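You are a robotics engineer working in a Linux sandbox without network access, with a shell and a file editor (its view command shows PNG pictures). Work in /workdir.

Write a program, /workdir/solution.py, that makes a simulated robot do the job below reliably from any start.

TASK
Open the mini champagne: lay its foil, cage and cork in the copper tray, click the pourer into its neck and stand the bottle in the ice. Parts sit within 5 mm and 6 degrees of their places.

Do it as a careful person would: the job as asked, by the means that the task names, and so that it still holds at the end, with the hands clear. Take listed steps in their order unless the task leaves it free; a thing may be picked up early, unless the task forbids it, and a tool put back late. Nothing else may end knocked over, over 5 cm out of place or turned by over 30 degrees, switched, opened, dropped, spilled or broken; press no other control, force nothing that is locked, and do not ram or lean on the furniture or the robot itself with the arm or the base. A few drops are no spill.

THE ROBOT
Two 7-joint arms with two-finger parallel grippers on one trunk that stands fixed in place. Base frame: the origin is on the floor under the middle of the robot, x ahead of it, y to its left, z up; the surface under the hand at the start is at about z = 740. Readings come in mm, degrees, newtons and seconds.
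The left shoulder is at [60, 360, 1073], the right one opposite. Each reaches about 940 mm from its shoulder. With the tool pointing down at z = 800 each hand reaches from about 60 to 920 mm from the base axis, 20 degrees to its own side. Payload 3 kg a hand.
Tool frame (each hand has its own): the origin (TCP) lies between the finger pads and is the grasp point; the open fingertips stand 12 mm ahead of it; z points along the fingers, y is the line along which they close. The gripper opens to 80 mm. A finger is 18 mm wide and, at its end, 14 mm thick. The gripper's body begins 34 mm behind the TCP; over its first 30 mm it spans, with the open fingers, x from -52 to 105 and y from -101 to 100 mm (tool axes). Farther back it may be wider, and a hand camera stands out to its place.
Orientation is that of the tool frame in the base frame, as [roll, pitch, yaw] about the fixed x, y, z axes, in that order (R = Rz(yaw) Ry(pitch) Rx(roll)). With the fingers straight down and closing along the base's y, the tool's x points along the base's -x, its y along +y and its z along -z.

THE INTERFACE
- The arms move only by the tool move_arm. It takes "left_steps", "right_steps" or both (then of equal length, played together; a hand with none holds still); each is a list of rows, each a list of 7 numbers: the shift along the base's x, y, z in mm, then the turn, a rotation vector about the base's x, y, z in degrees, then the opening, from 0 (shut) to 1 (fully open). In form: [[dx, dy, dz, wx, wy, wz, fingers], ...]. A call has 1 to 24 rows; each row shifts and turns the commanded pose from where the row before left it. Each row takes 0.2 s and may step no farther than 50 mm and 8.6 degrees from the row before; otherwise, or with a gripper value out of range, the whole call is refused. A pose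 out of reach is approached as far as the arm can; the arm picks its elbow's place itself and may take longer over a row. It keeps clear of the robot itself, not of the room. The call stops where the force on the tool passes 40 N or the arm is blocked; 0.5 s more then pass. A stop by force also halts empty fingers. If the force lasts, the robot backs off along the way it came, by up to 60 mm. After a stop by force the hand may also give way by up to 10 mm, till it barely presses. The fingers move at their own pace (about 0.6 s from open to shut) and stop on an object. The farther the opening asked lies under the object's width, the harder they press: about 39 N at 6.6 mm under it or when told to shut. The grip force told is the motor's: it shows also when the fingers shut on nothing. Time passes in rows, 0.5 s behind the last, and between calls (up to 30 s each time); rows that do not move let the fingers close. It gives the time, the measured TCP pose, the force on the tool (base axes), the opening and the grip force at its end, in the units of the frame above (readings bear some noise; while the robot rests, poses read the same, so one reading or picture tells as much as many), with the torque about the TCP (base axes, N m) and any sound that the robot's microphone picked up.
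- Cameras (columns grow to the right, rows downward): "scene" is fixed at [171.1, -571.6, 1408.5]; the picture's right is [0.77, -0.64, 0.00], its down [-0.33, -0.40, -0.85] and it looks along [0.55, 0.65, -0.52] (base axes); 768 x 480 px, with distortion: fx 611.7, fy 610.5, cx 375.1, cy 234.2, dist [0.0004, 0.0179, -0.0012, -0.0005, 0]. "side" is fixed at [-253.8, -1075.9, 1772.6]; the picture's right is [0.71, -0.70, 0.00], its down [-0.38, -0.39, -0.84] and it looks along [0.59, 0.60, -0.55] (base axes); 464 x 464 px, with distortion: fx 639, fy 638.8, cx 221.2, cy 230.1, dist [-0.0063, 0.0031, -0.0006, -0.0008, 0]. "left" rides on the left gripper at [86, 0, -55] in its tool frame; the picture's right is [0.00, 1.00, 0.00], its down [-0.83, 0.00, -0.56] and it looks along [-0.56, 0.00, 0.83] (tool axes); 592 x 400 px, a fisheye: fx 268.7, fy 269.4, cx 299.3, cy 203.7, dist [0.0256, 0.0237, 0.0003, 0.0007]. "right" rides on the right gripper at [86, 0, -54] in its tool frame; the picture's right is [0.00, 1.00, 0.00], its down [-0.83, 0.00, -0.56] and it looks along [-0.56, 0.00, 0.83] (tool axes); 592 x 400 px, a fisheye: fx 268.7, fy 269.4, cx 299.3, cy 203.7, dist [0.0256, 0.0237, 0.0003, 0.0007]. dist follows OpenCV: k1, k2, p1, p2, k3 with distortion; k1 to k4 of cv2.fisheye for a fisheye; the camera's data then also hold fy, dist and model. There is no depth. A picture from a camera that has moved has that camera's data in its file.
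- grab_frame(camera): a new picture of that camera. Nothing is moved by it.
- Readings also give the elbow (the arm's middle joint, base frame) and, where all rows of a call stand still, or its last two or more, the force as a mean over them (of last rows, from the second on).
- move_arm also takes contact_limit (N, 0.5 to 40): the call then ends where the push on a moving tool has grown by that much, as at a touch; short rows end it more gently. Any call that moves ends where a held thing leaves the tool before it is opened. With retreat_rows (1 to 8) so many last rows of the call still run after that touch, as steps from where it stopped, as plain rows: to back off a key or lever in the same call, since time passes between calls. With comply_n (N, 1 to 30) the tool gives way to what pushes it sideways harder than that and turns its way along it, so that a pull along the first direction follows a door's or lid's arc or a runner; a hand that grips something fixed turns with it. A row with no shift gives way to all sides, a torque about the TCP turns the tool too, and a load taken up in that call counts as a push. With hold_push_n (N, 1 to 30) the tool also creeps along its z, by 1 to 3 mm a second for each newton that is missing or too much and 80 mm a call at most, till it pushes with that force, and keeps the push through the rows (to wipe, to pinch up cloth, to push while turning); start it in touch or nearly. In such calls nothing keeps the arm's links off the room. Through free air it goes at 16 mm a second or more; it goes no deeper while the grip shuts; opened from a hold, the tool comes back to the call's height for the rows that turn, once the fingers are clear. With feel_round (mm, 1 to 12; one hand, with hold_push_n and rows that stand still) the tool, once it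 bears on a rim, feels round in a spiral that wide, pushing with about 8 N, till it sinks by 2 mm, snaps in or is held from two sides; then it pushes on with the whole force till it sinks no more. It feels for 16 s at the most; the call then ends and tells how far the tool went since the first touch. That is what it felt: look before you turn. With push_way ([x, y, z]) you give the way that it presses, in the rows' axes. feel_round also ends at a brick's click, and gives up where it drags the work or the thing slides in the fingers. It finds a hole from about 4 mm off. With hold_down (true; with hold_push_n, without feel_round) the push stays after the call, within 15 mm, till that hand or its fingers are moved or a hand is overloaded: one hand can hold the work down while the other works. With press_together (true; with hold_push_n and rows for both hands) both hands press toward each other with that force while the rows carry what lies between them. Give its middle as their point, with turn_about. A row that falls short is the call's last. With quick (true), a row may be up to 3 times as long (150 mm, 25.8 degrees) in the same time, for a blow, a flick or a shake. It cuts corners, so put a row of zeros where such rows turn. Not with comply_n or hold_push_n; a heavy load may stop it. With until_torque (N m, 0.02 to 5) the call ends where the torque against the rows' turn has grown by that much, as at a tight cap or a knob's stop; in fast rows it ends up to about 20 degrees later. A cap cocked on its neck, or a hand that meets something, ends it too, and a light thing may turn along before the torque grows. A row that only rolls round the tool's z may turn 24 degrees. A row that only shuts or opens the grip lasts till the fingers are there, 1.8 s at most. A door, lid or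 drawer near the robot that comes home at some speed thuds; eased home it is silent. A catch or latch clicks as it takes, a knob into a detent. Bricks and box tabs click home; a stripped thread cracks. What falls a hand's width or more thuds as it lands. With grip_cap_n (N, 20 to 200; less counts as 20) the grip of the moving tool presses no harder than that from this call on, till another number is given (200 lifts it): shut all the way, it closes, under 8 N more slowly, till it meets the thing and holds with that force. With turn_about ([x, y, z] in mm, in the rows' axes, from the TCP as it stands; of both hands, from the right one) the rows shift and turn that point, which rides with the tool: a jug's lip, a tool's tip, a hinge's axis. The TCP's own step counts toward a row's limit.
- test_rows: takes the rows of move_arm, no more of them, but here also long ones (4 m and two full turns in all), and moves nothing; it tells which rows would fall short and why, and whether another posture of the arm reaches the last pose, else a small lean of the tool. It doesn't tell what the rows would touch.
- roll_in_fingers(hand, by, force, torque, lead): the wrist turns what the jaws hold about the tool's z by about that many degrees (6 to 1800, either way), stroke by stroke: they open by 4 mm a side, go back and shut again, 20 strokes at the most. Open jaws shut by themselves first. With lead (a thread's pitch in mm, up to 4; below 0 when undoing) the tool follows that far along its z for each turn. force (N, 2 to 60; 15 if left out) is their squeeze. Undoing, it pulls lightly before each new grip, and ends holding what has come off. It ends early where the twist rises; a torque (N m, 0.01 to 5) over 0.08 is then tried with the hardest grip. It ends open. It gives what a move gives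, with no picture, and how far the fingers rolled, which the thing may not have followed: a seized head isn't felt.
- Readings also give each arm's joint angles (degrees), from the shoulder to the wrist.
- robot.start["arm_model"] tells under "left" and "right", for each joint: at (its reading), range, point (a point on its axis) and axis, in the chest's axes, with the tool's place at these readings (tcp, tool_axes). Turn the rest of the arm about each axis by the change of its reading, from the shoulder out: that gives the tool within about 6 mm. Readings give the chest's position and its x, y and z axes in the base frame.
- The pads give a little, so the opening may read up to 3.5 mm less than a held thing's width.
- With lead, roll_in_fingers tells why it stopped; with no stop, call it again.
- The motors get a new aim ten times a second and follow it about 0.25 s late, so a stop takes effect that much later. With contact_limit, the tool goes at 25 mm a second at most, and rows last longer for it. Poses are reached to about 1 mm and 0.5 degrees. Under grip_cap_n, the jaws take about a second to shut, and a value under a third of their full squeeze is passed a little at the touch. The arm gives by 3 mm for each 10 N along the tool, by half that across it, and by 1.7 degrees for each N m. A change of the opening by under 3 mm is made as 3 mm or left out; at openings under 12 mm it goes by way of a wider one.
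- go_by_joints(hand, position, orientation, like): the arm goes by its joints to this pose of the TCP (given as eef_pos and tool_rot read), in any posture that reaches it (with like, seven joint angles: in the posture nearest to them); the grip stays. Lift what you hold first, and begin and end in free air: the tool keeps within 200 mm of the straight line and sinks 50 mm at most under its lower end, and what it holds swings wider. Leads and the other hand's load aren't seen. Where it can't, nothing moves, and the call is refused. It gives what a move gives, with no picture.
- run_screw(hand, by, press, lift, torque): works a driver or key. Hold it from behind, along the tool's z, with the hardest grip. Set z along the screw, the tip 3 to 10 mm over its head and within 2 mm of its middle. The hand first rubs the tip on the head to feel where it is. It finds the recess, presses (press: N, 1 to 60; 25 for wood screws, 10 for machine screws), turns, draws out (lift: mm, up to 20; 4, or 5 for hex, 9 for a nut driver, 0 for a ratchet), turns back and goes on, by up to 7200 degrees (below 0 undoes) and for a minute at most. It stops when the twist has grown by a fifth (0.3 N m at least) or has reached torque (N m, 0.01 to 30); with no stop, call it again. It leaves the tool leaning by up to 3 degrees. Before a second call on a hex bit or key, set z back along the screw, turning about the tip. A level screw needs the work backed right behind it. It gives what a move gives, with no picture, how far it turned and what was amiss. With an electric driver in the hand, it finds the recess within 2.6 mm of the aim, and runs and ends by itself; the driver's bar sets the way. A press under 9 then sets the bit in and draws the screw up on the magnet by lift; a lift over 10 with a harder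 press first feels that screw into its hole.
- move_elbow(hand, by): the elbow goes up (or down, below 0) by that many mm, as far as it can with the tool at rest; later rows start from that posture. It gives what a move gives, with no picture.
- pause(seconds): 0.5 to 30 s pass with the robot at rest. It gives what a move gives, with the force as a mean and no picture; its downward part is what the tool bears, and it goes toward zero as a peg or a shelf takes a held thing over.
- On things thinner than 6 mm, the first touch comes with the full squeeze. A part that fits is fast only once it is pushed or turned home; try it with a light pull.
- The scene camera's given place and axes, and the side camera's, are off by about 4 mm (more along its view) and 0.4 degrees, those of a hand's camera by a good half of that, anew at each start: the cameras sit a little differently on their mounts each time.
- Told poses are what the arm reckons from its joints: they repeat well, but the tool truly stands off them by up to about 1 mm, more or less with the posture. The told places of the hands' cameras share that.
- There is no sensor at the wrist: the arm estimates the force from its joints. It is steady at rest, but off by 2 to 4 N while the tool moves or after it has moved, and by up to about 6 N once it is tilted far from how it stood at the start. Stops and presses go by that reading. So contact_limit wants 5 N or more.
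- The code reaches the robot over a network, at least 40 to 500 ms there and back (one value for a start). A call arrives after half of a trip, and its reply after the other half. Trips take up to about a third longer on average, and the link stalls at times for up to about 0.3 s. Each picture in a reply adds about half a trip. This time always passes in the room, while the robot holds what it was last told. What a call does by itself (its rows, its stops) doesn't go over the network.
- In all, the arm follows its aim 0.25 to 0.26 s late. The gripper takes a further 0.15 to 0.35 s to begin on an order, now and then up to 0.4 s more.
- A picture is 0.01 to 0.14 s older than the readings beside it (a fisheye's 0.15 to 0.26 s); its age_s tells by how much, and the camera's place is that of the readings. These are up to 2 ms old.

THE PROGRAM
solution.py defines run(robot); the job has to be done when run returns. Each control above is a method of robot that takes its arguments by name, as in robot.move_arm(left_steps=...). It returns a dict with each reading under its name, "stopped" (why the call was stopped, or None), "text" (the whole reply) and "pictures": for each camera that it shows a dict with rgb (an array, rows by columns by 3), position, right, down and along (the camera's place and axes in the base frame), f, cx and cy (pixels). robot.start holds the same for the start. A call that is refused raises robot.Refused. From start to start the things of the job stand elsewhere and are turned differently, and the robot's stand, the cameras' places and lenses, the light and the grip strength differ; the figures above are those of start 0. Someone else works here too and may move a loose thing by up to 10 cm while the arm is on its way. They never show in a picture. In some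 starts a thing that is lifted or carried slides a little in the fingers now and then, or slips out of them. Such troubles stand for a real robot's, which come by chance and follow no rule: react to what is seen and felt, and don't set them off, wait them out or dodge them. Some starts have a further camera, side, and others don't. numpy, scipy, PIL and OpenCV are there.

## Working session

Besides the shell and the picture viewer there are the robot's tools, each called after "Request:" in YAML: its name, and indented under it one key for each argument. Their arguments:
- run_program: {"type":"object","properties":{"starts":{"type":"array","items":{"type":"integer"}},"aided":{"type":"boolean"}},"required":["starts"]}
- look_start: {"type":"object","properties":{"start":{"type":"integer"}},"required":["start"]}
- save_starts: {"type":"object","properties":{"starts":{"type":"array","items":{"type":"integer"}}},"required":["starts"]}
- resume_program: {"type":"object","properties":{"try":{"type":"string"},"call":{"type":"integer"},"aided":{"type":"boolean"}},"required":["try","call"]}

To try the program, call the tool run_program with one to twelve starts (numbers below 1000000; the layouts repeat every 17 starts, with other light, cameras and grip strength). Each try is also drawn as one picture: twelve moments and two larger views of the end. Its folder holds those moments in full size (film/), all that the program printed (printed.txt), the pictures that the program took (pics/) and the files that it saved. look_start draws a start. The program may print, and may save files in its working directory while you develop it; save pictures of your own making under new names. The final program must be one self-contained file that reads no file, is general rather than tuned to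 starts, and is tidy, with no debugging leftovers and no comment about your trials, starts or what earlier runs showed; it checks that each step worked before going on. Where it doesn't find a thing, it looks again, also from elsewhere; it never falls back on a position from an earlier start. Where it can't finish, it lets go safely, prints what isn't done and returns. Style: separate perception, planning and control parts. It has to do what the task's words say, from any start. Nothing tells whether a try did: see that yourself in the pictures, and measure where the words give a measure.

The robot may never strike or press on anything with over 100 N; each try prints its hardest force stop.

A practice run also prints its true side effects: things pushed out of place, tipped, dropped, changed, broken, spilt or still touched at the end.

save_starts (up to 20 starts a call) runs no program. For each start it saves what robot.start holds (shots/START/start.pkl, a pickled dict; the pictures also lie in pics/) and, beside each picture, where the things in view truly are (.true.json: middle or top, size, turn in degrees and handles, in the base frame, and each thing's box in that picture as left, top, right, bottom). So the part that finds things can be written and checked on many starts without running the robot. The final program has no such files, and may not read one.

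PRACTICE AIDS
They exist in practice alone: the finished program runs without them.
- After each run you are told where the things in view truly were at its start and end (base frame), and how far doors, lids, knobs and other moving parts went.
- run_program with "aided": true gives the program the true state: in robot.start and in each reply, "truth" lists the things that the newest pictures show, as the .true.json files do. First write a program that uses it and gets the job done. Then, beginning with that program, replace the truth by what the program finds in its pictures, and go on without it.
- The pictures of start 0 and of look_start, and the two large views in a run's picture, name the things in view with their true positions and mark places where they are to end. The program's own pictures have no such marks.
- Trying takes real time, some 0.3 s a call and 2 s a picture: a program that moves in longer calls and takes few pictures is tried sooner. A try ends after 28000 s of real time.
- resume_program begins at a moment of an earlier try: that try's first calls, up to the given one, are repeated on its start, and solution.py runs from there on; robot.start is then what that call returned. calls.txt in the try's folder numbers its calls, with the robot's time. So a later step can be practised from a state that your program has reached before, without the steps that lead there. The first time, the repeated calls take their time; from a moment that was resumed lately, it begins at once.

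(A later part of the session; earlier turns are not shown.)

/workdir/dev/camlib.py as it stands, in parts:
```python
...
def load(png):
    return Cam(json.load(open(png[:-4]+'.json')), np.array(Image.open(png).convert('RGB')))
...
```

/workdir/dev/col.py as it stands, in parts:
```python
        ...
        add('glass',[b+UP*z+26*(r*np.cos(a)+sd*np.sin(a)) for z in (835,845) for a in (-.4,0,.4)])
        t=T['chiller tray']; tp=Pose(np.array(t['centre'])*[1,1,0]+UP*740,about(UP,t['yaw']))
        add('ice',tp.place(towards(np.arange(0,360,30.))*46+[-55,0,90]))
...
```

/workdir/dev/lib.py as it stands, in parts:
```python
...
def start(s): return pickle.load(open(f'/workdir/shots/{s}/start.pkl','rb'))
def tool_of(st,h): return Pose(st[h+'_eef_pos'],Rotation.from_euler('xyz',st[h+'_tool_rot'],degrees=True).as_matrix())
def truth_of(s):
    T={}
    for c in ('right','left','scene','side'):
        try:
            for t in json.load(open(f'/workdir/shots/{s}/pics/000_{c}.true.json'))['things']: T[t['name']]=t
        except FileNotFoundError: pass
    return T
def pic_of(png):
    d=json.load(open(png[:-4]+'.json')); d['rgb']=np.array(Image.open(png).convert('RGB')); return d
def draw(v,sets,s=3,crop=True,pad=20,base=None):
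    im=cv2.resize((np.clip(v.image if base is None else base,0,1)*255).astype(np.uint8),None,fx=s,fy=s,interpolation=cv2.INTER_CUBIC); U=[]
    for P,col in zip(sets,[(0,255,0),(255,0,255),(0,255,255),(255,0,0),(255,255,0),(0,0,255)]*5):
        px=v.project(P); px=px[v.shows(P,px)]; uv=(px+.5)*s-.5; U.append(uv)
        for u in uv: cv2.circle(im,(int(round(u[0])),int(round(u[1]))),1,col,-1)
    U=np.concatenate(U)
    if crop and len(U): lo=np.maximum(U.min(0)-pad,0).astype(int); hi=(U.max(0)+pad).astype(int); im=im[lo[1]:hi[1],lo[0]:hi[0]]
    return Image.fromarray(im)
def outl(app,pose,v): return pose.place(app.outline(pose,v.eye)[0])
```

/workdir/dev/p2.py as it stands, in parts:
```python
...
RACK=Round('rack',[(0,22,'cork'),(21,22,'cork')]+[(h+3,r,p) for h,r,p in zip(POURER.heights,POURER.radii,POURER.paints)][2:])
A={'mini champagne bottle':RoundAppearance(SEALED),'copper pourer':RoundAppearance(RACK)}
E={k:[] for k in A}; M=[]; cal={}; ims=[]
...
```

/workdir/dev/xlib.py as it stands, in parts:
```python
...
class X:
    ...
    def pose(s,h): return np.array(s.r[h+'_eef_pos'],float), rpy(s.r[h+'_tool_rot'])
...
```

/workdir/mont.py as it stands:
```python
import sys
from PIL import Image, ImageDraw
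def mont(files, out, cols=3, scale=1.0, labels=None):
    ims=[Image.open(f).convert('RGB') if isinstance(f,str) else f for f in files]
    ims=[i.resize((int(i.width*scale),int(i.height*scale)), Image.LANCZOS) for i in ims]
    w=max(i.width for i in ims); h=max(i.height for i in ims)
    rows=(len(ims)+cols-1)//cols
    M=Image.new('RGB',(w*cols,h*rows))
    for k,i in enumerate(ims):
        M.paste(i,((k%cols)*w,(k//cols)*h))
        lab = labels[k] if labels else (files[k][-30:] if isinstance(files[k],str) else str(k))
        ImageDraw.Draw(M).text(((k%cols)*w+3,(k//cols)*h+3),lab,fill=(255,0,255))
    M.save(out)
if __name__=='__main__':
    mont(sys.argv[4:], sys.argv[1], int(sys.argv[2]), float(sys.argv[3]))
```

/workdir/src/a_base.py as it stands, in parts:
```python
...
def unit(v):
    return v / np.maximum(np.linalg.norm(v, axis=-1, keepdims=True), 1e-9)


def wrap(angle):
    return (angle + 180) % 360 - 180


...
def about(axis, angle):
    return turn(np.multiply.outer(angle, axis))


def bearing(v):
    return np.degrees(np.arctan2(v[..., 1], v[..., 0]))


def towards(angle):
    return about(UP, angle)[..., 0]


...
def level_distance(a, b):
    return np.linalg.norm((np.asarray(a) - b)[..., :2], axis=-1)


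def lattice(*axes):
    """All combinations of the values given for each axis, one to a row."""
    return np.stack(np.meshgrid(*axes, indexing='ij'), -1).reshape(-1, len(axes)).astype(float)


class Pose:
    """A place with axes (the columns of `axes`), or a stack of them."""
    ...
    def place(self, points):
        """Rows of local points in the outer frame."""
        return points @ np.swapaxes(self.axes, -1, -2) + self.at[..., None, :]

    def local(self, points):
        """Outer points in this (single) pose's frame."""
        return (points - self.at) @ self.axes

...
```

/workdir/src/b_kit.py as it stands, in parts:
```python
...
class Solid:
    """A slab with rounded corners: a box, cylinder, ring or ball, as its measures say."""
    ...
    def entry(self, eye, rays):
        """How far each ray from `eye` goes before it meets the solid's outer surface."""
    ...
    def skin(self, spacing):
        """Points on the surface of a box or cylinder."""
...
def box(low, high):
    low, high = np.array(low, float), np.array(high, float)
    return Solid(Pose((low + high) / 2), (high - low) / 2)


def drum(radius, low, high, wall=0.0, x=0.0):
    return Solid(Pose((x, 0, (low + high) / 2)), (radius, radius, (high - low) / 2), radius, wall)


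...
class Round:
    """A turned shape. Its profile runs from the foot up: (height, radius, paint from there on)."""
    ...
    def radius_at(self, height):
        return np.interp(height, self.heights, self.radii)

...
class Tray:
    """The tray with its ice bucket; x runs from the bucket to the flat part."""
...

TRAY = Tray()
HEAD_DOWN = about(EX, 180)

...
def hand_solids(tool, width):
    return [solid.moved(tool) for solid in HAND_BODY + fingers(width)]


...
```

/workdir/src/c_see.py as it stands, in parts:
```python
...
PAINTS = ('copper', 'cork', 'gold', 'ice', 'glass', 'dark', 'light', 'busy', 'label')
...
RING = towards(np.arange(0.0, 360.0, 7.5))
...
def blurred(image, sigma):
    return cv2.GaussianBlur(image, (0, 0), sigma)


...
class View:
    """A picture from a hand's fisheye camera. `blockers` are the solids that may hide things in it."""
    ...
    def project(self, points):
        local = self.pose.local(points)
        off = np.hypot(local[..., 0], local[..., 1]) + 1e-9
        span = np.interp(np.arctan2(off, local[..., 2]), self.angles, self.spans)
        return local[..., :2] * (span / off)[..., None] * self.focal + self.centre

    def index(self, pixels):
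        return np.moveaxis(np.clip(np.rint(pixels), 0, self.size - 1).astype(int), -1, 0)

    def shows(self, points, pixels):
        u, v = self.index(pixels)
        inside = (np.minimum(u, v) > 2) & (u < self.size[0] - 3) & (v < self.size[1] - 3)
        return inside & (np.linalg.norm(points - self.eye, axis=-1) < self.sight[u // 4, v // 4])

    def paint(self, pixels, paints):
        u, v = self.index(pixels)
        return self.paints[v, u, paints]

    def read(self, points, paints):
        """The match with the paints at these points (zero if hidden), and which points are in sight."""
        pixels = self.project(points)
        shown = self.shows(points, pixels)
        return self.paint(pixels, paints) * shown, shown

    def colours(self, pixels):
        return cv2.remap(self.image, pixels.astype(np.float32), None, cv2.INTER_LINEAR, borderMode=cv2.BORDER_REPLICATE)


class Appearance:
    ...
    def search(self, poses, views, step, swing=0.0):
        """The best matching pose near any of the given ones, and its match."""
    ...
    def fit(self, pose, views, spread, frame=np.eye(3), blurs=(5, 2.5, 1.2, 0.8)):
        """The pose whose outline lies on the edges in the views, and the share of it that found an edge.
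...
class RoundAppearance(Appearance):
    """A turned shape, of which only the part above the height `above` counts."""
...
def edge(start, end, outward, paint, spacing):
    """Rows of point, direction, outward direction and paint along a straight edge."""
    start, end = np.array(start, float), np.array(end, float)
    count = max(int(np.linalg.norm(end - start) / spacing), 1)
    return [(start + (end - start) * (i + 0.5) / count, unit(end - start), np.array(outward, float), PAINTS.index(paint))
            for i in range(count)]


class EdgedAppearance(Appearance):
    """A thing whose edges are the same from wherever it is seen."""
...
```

View /workdir/view/a.png

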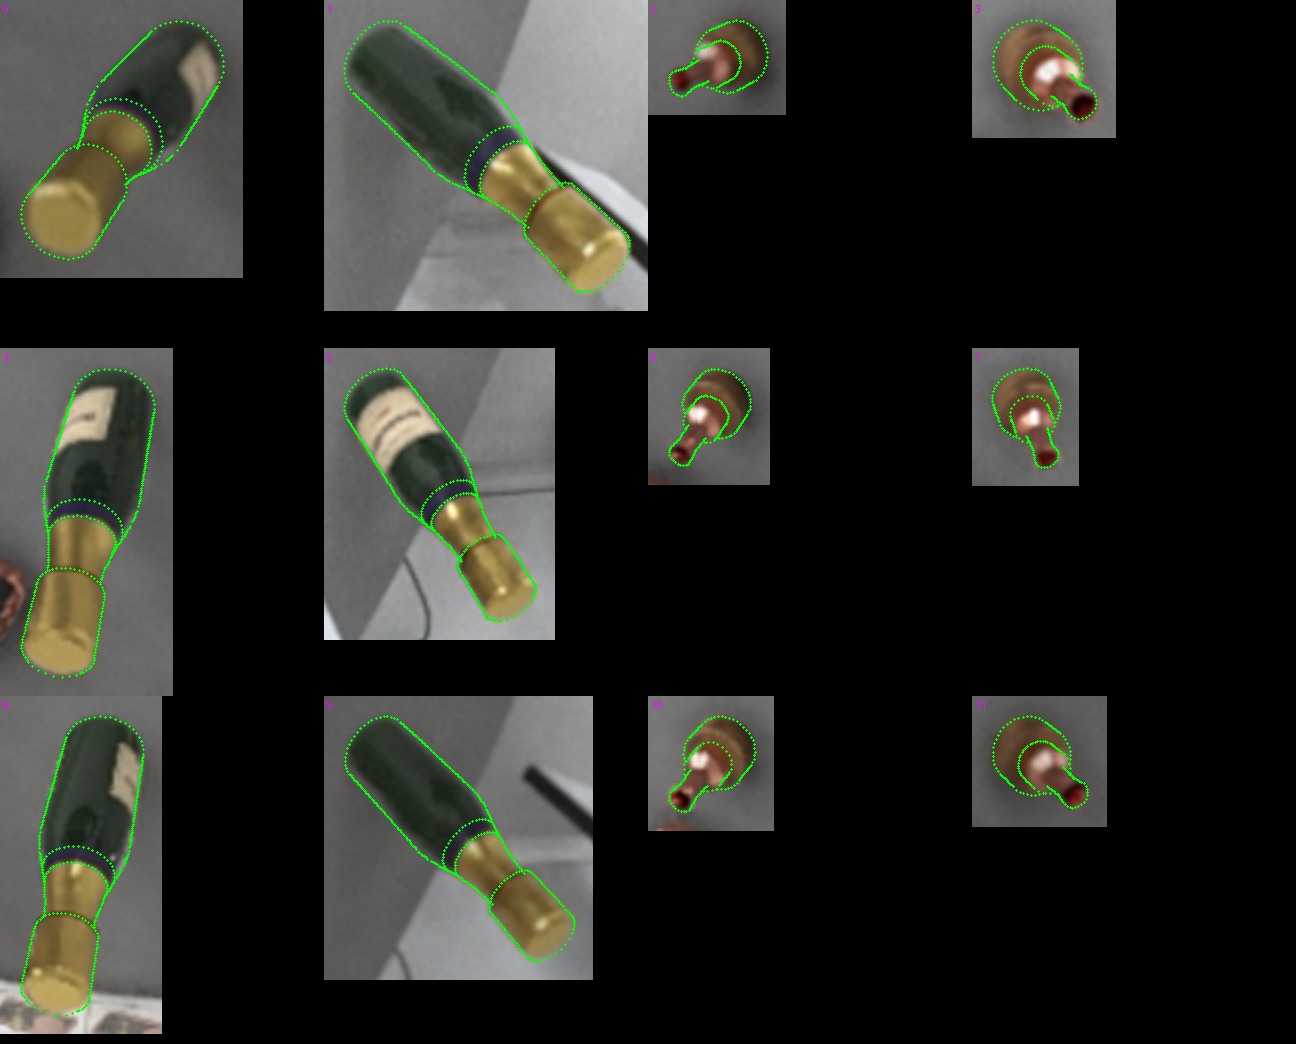

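```bash
cd /workdir && cat > dev/p3.py <<'EOF'
from lib import *
cal={k:Pose(*v) for k,v in pickle.load(open('cal.pkl','rb')).items()}
# unwrap the tray's rim cross-section: for close pictures, draw the lines (inset,height) over the picture
tp=Pose((766,-83,740),about(UP,-51))
def perim(inset,z,corner=20,n=3):
    P=[]
    for k,(sx,sy) in enumerate(((1,1),(-1,1),(-1,-1),(1,-1))):
        c=np.array([sx*(130-corner),sy*(75-corner),z])
        P+=list(c+towards(90*k+np.arange(0,91,10.))*(corner-inset))
    P=np.array(P); Q=[]
    for a,b in zip(P,np.roll(P,-1,0)): Q+=list(np.linspace(a,b,int(np.linalg.norm(b-a)/n)+2)[:-1])
    return np.array(Q)
ims=[]
for f in ['runs/007_start2/pics/051_right.png','runs/015_start2/pics/056_right.png','runs/015_start2/pics/058_right.png','runs/008_start2/pics/139_right.png']:
    v=View(pic_of('../'+f),cal[2,'right'])
    ims.append(draw(v,[tp.place(perim(0,16.5)),tp.place(perim(5,0)),tp.place(perim(8,4)),tp.place(RING*62+[-55,0,95]),tp.place(RING*58+[-55,0,88]),tp.place(RING*52+[-55,0,4])],s=2,crop=False).crop((0,0,950,800) if '015' in f else (234,0,1184,800)))
mont(ims,'../view/a.png',2)
EOF
cd dev && python3 p3.py
```

```text
(no output)
```

View /workdir/view/a.png

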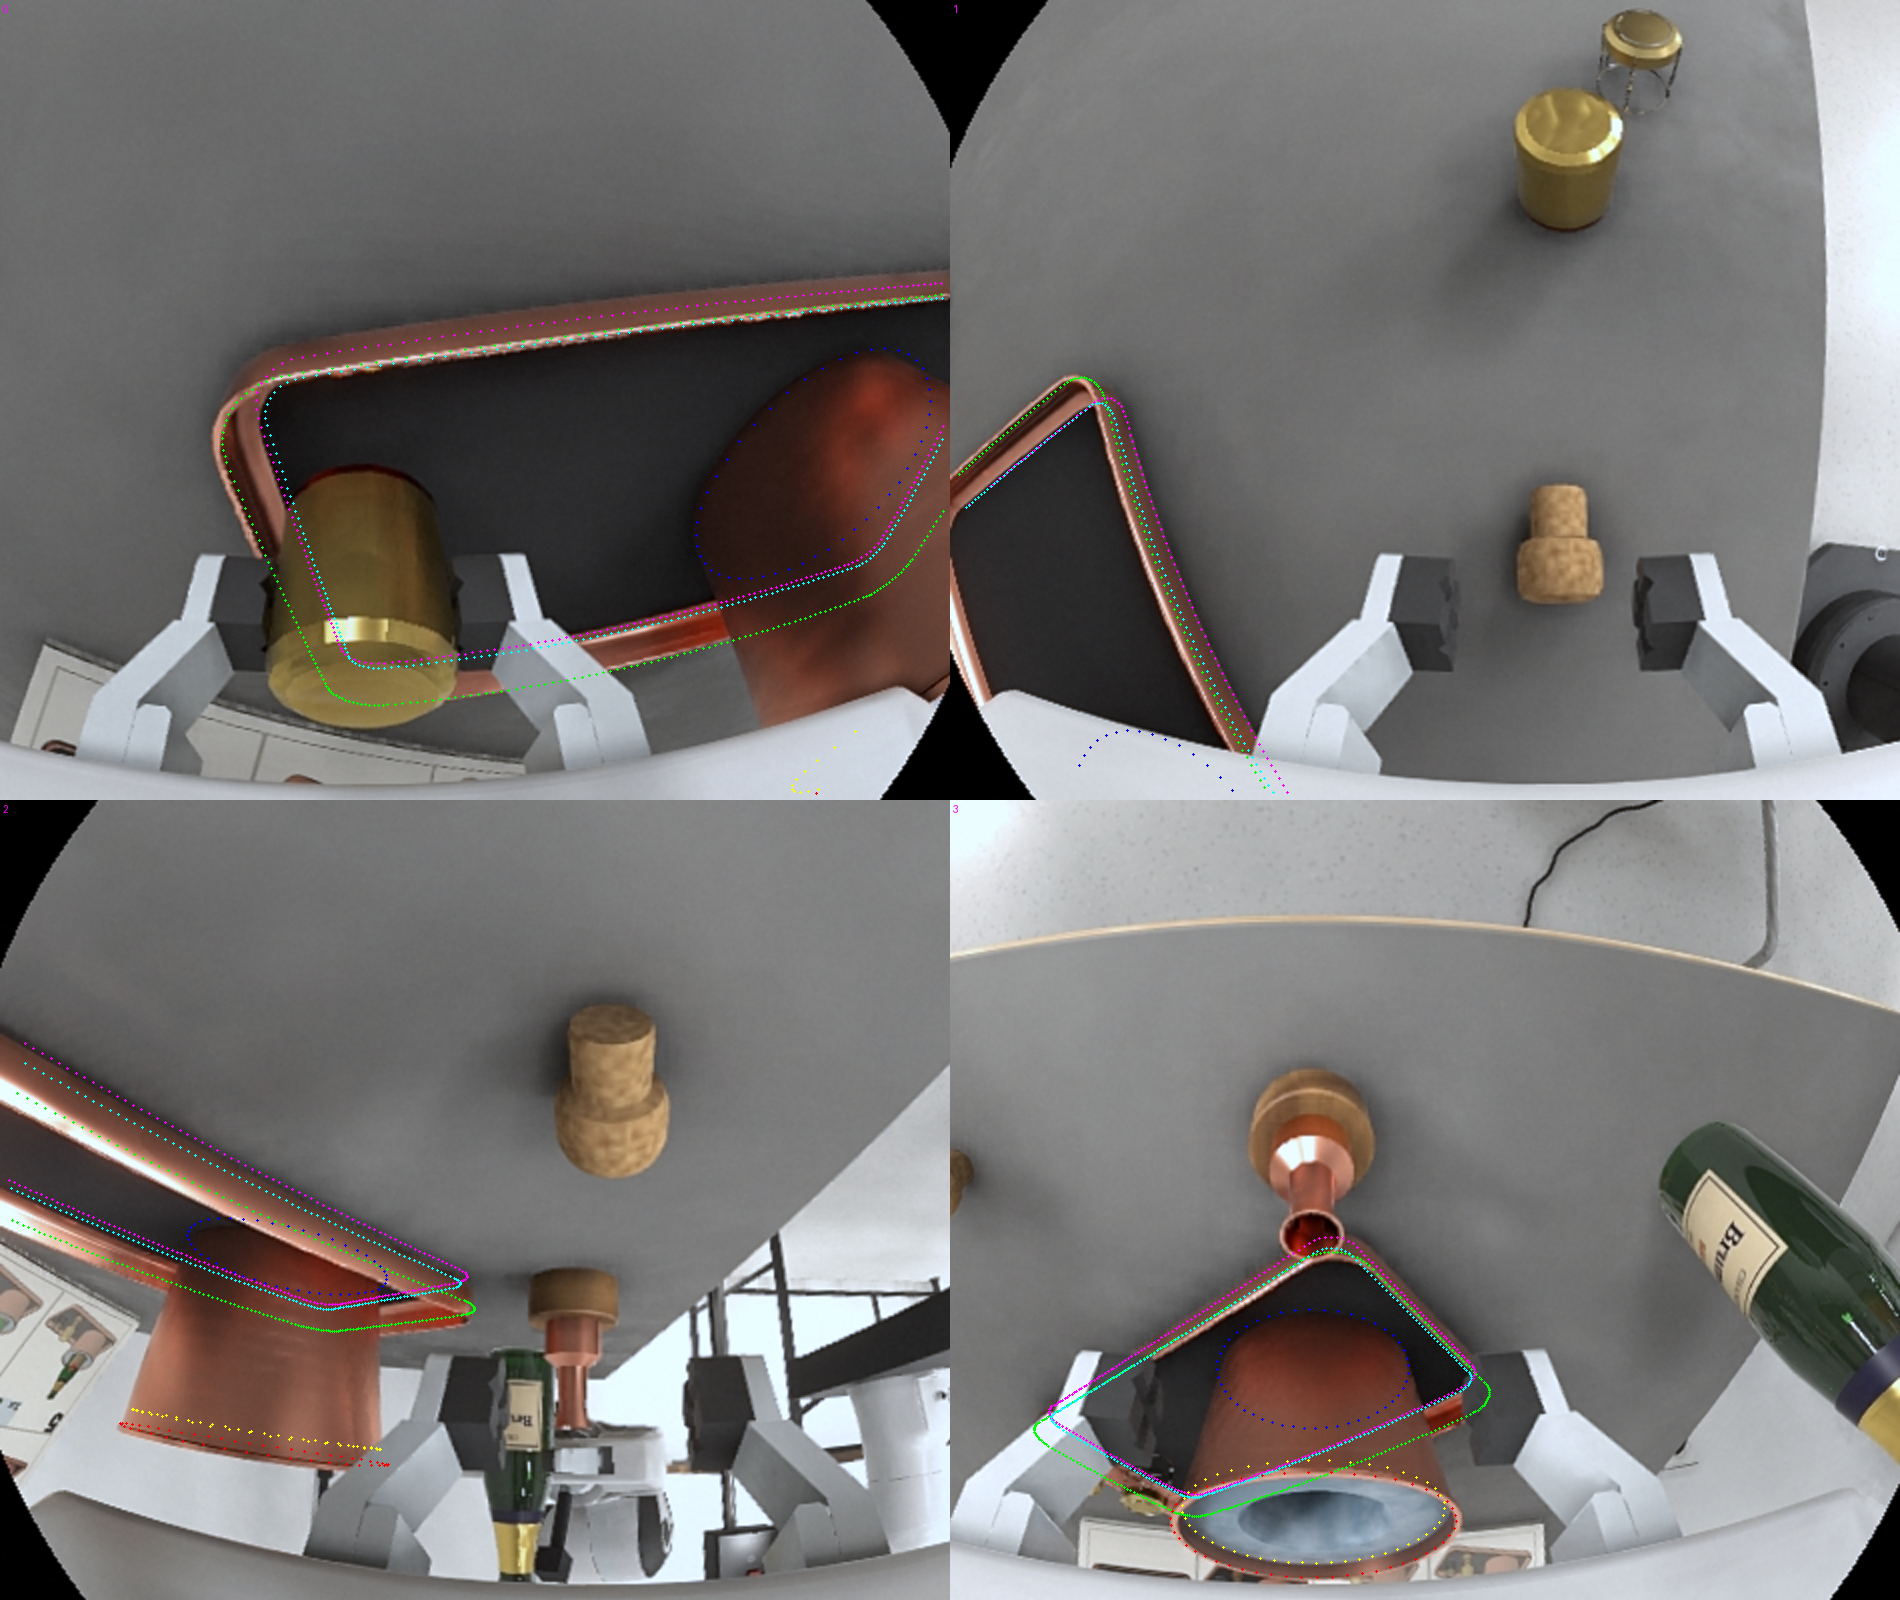

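```bash
cd /workdir && python3 - <<'EOF'
p='src/c_see.py'
s=open(p).read()
s+='''

class TrayAppearance(Appearance):
    """The tray's rim and the bucket's wall: two sections (outward, up), each swept round a track."""
    pivot = np.array([TRAY.bucket_x, 0, 0])
    rim = [(-1.0, 0.3), (0, 2), (0, 16.5), (-1, 18)], [(-2.5, 18), (-3.5, 16.5), (-6.5, 4)]
    wall = [(52, 4), (62, 94), (61.5, 96)], [(59.5, 96), (57.5, 88)]

    def __init__(self):
        corners = np.repeat(np.array([(1, 1), (-1, 1), (-1, -1), (1, -1)]) * (TRAY.half - TRAY.corner), 4, axis=0)
        angles = (np.arange(4)[:, None] * 90 + np.arange(0, 91, 30)).ravel()
        track = [(*corner, 0, angle) for corner, angle in zip(corners, angles)]
        for a, b, angle in zip(corners[3::4], np.roll(corners, -4, 0)[::4], angles[3::4]):
            track += [(*point, 0, angle) for point in np.linspace(a, b, int(np.linalg.norm(b - a) / 7))[1:-1]]
        self.normals = towards(np.array(track)[:, 3])
        self.track = np.array(track)[:, :3] + TRAY.corner * self.normals
        marks = {('ice', 1): self.pivot + 46 * RING[::4] + 88 * UP, ('ice', 0): self.pivot + 74 * RING[::6] + 96 * UP,
                 ('dark', 1): lattice((30, 70, 110), (-52, 0, 52), (TRAY.floor,)),
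                 ('copper', 1): (self.track - 2 * self.normals + 12 * UP)[::4],
                 ('dark', 0): (self.track + 20 * self.normals)[1::8], ('copper', 0): (self.track + 12 * self.normals + 9 * UP)[::8]}
        self.marks = [(point, PAINTS.index(paint), wanted) for (paint, wanted), points in marks.items() for point in points]

    probes = EdgedAppearance.probes

    def outline(self, pose, eye):
        eye, edges = pose.local(eye), []
        for track, normals, sections in ((self.track, self.normals, self.rim), (self.pivot, RING, self.wall)):
            for section, sign in zip(map(np.array, sections), (1, -1)):
                points = track + section[:, :1, None] * normals + section[:, 1:, None] * UP
                lean = np.arctan2(np.sum((points - eye) * normals, -1), eye[2] - points[..., 2])
                points = points[np.argmax(sign * lean, 0), np.arange(len(normals))]
                seen = drum(59 if track is self.track else 50, 0, 96, x=TRAY.bucket_x).entry(eye, unit(points - eye))
                keep = (seen > np.linalg.norm(points - eye, axis=1)) | (points[:, 2] > 80)
                edges.append((points[keep], np.cross(UP, normals)[keep], sign * normals[keep], np.zeros(keep.sum(), int)))
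        return tuple(map(np.concatenate, zip(*edges)))

    def find(self, views, area):
        ice = sum(view.read(area[:, None] + 46 * RING[::4] + 88 * UP, PAINTS.index('ice'))[0].sum(1) for view in views)
        buckets = Pose(area[np.argsort(-ice)[:30], None], about(UP, HEADINGS)) @ Pose(-self.pivot)
        return self.search(Pose(buckets.at.reshape(-1, 3), buckets.axes.reshape(-1, 3, 3)), views, 10, 10)
'''
open(p,'w').write(s)
EOF
cat > dev/p4.py <<'EOF'
from lib import *
cal={k:Pose(*v) for k,v in pickle.load(open('cal.pkl','rb')).items()}
A=TrayAppearance(); E=[]; ims=[]
area=lattice(np.arange(250,1000,12),np.arange(-450,400,12),[740])
for s in range(77):
    st=start(s); T=truth_of(s)['chiller tray']
    V=[View(st['pictures'][h],cal[s,h],hand_solids(tool_of(st,h),80)) for h in ('left','right')]
    t=time.time(); p,m=A.find(V,area); q,f=A.fit(p,V,(5,5,.7,.1,.1,3)); c=np.array(T['centre'])
    E.append(np.r_[(p.at-c)[:2],wrap(p.yaw-T['yaw']),(q.at-c)[:2],q.at[2]-740,wrap(q.yaw-T['yaw']),m,f])
    if s in (0,55,7): ims+= [draw(v,[outl(A,q,v)]) for v in V]
print(time.time()-t); e=np.array(E); print(' mean',e.mean(0),'\n sd',e.std(0),'\n min',e.min(0),'\n max',e.max(0))
mont(ims,'../view/a.png',3)
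EOF
cd dev && python3 p4.py
```

```text
0.11667799949645996
 mean [ 0.78 -1.67  0.08  0.04 -0.62 -0.02 -0.05  0.76  0.85] 
 sd [2.   1.97 1.23 1.5  1.06 0.27 0.41 0.04 0.06] 
 min [-5.34 -5.63 -2.5  -4.09 -2.95 -0.73 -0.97  0.57  0.61] 
 max [6.04 3.25 3.   3.74 1.78 0.58 0.76 0.83 0.94]
```

View /workdir/view/a.png

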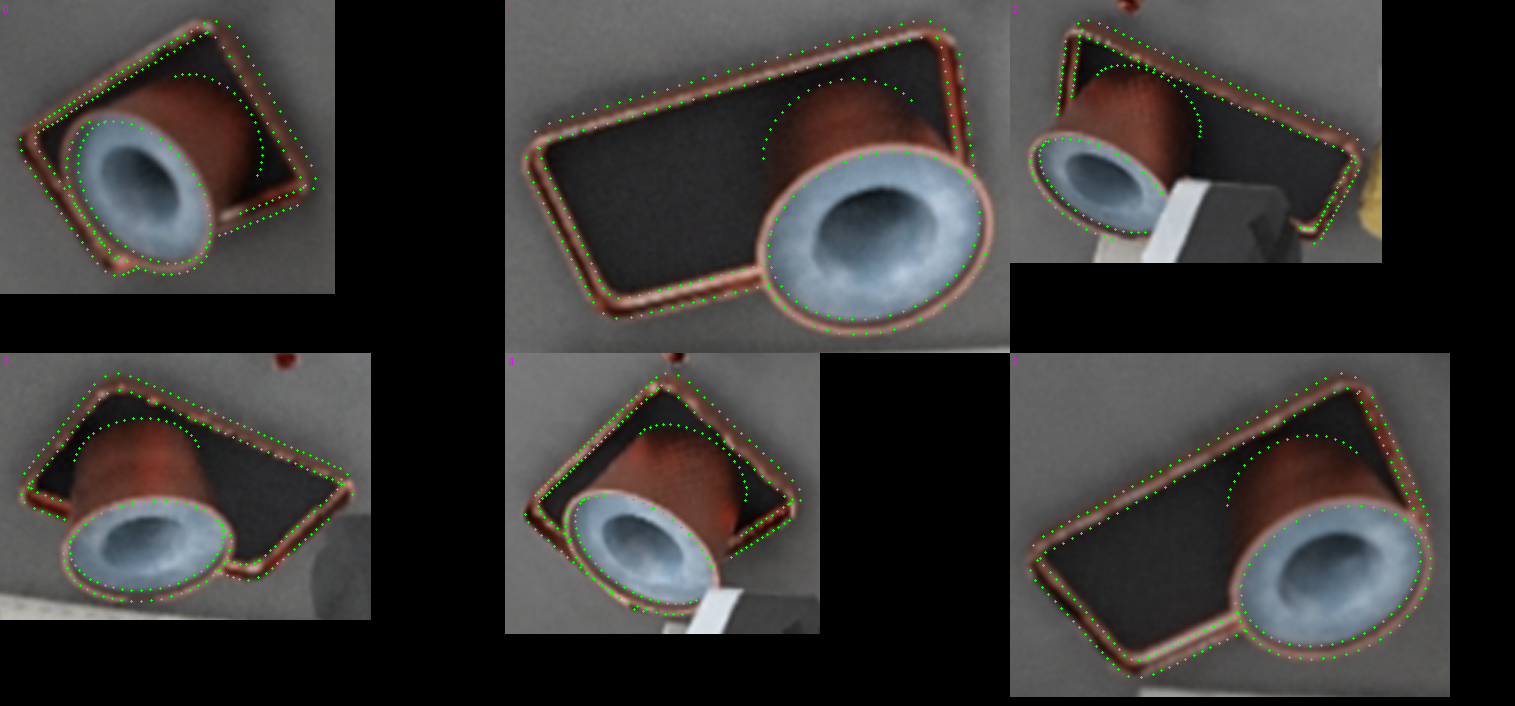

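```bash
cd /workdir && python3 - <<'EOF'
p='src/c_see.py'
s=open(p).read()
s+='''

def leaflet_appearance():
    """The leaflet's light, printed face against the table; the origin is under its lower edge."""
    half, slope = LEAFLET.half_width, LEAFLET.slope
    edges = edge((-half, 0, 3), (half, 0, 3), -slope, 'light', 7)
    for side in (-half, half):
        edges += edge((side, 0, 3), side * EX + 3 * UP + 150 * slope, np.sign(side) * EX, 'light', 7)
    face = [(x * EX + up * slope, PAINTS.index('busy'), 1) for x, up in lattice(np.linspace(-170, 170, 6), (50, 130, 210))]
    return EdgedAppearance(edges, (0, 0, 0), 11, face)


def bare_table(view, area, seeds):
    """Which points of `area` this view shows as the plain surface that the seeds lie on."""
    level = np.log(blurred(view.image, 1.2) + 0.02)
    slope = np.hypot(*np.gradient(level.mean(2)))
    plain = (slope < 0.018) & (np.ptp(level, axis=2) < 0.15)
    _, patches = cv2.connectedComponents(cv2.erode(plain.astype(np.uint8), np.ones((3, 3))), connectivity=4)
    found = []
    for points in (seeds, area):
        pixels = view.project(points)
        u, v = view.index(pixels)
        found.append((patches[v, u] * view.shows(points, pixels), level[v, u].mean(-1)))
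    (sown, sown_level), (patch, patch_level) = found
    if np.count_nonzero(sown) < 8:
        return np.zeros(len(area), bool)
    usual = np.median(sown_level[sown > 0])
    return np.isin(patch, sown[(sown > 0) & (np.abs(sown_level - usual) < 0.15)]) & (np.abs(patch_level - usual) < 0.45)
'''
open(p,'w').write(s)
p='src/b_kit.py'
s=open(p).read()
s=s.replace('''TRAY = Tray()
''','''class Leaflet:
    """The board with the instructions; it leans back, towards its +y, from its lower edge."""
    name = 'leaflet'
    half_width, slope = 210.0, about(EX, -30) @ UP
    solids = [Solid(Pose(153 * slope + 6 * EY, about(EX, -30)), (half_width, 8, 153)), box((-half_width, 0, 0), (half_width, 193, 12))]


TRAY, LEAFLET = Tray(), Leaflet()
''')
open(p,'w').write(s)
EOF
cat > dev/p5.py <<'EOF'
from lib import *
cal={k:Pose(*v) for k,v in pickle.load(open('cal.pkl','rb')).items()}
A=leaflet_appearance(); E=[]; ims=[]; maps=[]
area=lattice(np.arange(200,1100,10),np.arange(-600,500,10),[740])
for s in range(77):
    st=start(s); TT=truth_of(s); T=TT['chiller tray']; tp=Pose(np.array(T['centre'])*[1,1,0]+740*UP,about(UP,T['yaw']))
    V=[View(st['pictures'][h],cal[s,h],hand_solids(tool_of(st,h),80)) for h in ('left','right')]
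    t=time.time()
    spots=lattice(*[np.arange(-330,331,22)]*2,[0]); spots=spots[(level_distance(spots,0)>80)&(level_distance(spots,0)<330)]
    seeds=Pose(tp.at+spots[:,None],about(UP,bearing(spots)[:,None]-90+np.arange(-60,61,8))); seeds=Pose(seeds.at.reshape(-1,3),seeds.axes.reshape(-1,3,3))
    p,m=A.search(seeds,V,22,8); q,f=A.fit(p,V,(12,12,.1,.01,.01,4),blurs=(8,5,2.5,1.2)); t1=time.time()-t
    L=TT.get('bottle leaflet')
    if L:
        lp=Pose(np.array(L['centre'])*[1,1,0]+740*UP,about(UP,L['yaw'])); E.append(np.r_[s,lp.local(q.at),wrap(q.yaw-L['yaw']),m,f])
    else: E.append(np.r_[s,0,0,0,0,m,f])
    if s in (0,5,7): ims+= [draw(v,[outl(A,q,v),q.place(LEAFLET.solids[0].skin(30))],s=1,crop=False) for v in V]
    tr=TrayAppearance(); sd=tp.place(tr.track+30*tr.normals)
    b=[bare_table(v,area,sd).reshape(90,110) for v in V]
    if s<17 or s in (55,20,66): maps.append(Image.fromarray((np.dstack([b[0],b[1],b[0]|b[1]])[::-1,::-1]*255).astype(np.uint8)).resize((330,270),0))
print(t1); e=np.array(E); print(e[:20]); print(e.min(0),e.max(0))
mont(ims,'../view/a.png',3); mont(maps,'../view/b.png',5)
EOF
cd dev && python3 p5.py
```

```text
0.43726563453674316
[[  0.     0.     0.     0.     0.     0.67   1.  ]
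 [  1.     0.     0.     0.     0.     0.68   0.95]
 [  2.     0.     0.     0.     0.     0.68   0.98]
 [  3.     0.     0.     0.     0.     0.55   0.84]
 [  4.     0.     0.     0.     0.     0.75   0.96]
 [  5.    -5.84 -98.01   0.02   0.01   0.69   1.  ]
 [  6.     0.     0.     0.     0.     0.73   1.  ]
 [  7.     0.     0.     0.     0.     0.76   0.93]
 [  8.     0.     0.     0.     0.     0.55   0.83]
 [  9.     0.     0.     0.     0.     0.73   0.94]
 [ 10.     0.     0.     0.     0.     0.73   0.92]
 [ 11.     0.     0.     0.     0.     0.7    0.95]
 [ 12.     0.     0.     0.     0.     0.78   0.97]
 [ 13.     0.     0.     0.     0.     0.61   0.83]
 [ 14.     0.     0.     0.     0.     0.64   0.96]
 [ 15.     0.     0.     0.     0.     0.74   0.99]
 [ 16.     0.     0.     0.     0.     0.72   0.89]
 [ 17.     0.     0.     0.     0.     0.78   1.  ]
 [ 18.     0.     0.     0.     0.     0.65   0.93]
 [ 19.     0.     0.     0.     0.     0.73   0.99]]
[  0.    -5.84 -98.9   -0.02  -0.15   0.54   0.81] [76.    1.19  0.    0.02  0.17  0.8   1.  ]
```

View /workdir/view/a.png

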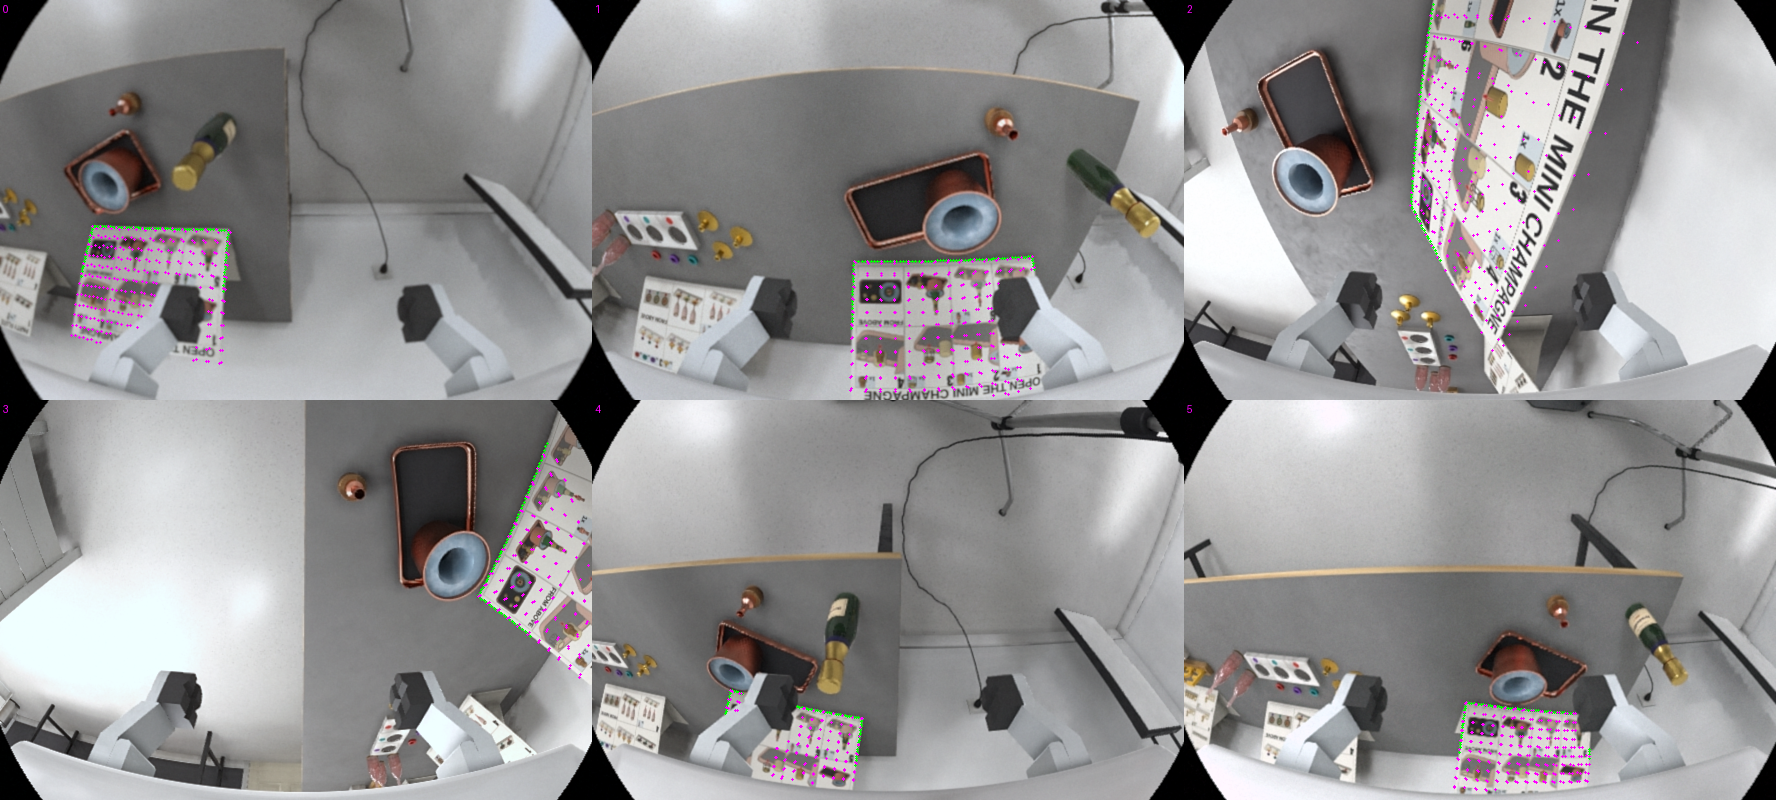

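View /workdir/view/b.png

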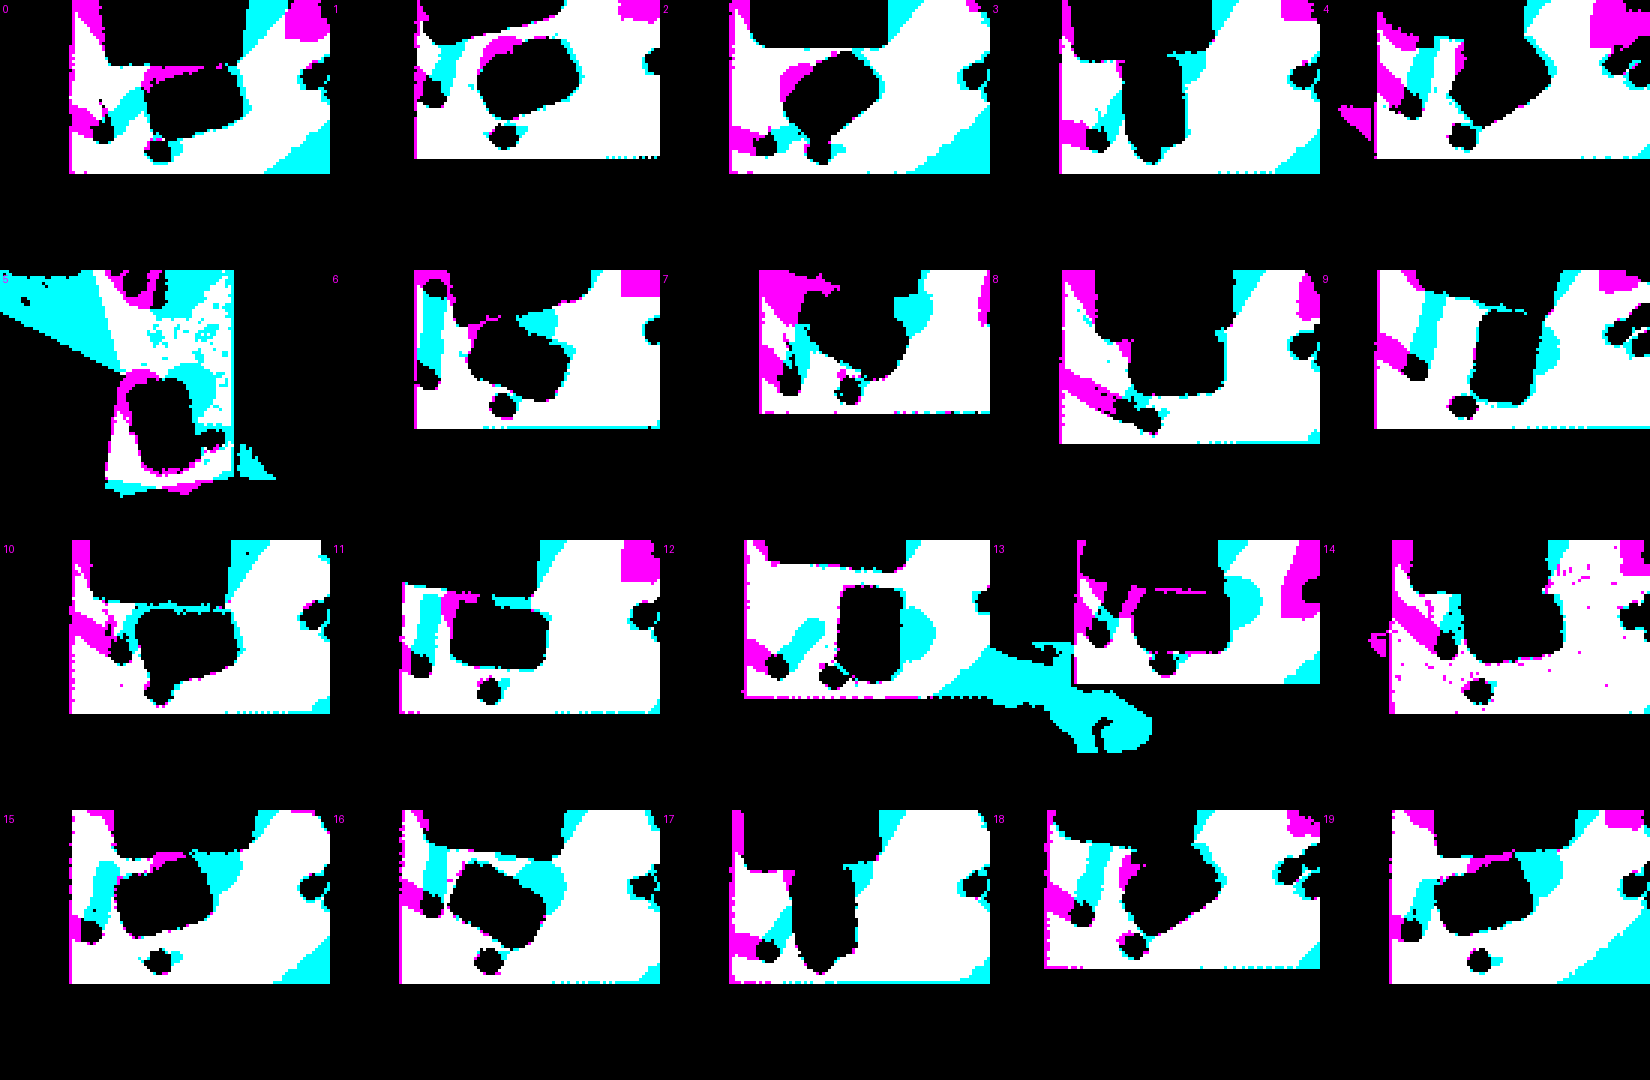

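```bash
cd /workdir && cat > dev/p6.py <<'EOF'
from lib import *
cal={k:Pose(*v) for k,v in pickle.load(open('cal.pkl','rb')).items()}
SEALED=Round('sealed',[(h,r,p) for h,r,p in zip(BOTTLE.heights,BOTTLE.radii,BOTTLE.paints) if h<170]+[(170,13.2,'gold')]+[(h+170,r,p) for h,r,p in zip(FOIL.heights,FOIL.radii,FOIL.paints)])
A=RoundAppearance(SEALED)
ang=np.arange(0,360,1.); hs=np.arange(0,110,.5); N=towards(ang); P=N[None]*BOTTLE.radius_at(hs)[:,None,None]+hs[:,None,None]*UP
acc=np.zeros((len(hs),360,3)); W=np.zeros((len(hs),360,1)); acc2=acc.copy()
for s in range(77):
    if s%17==5: continue
    st=start(s); T=truth_of(s)['mini champagne bottle']
    for h in ('left','right'):
        v=View(st['pictures'][h],cal[s,h],hand_solids(tool_of(st,h),80))
        p=Pose(np.array(T['centre'])*[1,1,0]+740*UP,about(UP,T['yaw'])); p,f=A.fit(p,[v],(5,5,.7,.1,.1,.001))
        if f<.5: continue
        Q=p.place(P.reshape(-1,3)).reshape(P.shape); px=v.project(Q); w=v.shows(Q,px)*np.maximum(unit((v.eye-p.at)*[1,1,0])@(N@p.axes.T).T-.5,0)
        acc+=v.colours(px)*w[...,None]; W+=w[...,None]; acc2+=v.paint(px,PAINTS.index('label'))[...,None]*w[...,None]
im=acc/(W+1e-6); im2=acc2/(W+1e-6)
print('angles',[(int(a),round(float(im2[60:120,int(a),0].mean()),2)) for a in ang[200:340:3]]); print('heights',[(float(hs[i]),round(float(im2[i,240:300,0].mean()),2)) for i in range(20,170,4)])
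Image.fromarray((np.clip(np.vstack([im[::-1],im2[::-1]]),0,1)*255).astype(np.uint8)).resize((1080,880)).save('../view/a.png')
EOF
cd dev && python3 p6.py
```

```text
angles [(200, 0.99), (203, 1.0), (206, 1.0), (209, 1.0), (212, 1.0), (215, 1.0), (218, 1.0), (221, 1.0), (224, 1.0), (227, 1.0), (230, 1.0), (233, 1.0), (236, 1.0), (239, 1.0), (242, 1.0), (245, 1.0), (248, 1.0), (251, 1.0), (254, 1.0), (257, 1.0), (260, 1.0), (263, 1.0), (266, 1.0), (269, 1.0), (272, 1.0), (275, 1.0), (278, 1.0), (281, 1.0), (284, 1.0), (287, 1.0), (290, 1.0), (293, 1.0), (296, 1.0), (299, 1.0), (302, 1.0), (305, 1.0), (308, 1.0), (311, 1.0), (314, 1.0), (317, 1.0), (320, 1.0), (323, 1.0), (326, 1.0), (329, 1.0), (332, 1.0), (335, 1.0), (338, 1.0)]
heights [(10.0, 0.01), (12.0, 0.01), (14.0, 0.02), (16.0, 0.04), (18.0, 0.07), (20.0, 0.19), (22.0, 0.54), (24.0, 0.9), (26.0, 0.99), (28.0, 1.0), (30.0, 1.0), (32.0, 1.0), (34.0, 1.0), (36.0, 1.0), (38.0, 1.0), (40.0, 1.0), (42.0, 1.0), (44.0, 1.0), (46.0, 1.0), (48.0, 1.0), (50.0, 1.0), (52.0, 1.0), (54.0, 1.0), (56.0, 1.0), (58.0, 1.0), (60.0, 1.0), (62.0, 1.0), (64.0, 1.0), (66.0, 1.0), (68.0, 1.0), (70.0, 1.0), (72.0, 1.0), (74.0, 1.0), (76.0, 0.96), (78.0, 0.67), (80.0, 0.29), (82.0, 0.1), (84.0, 0.03)]
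```

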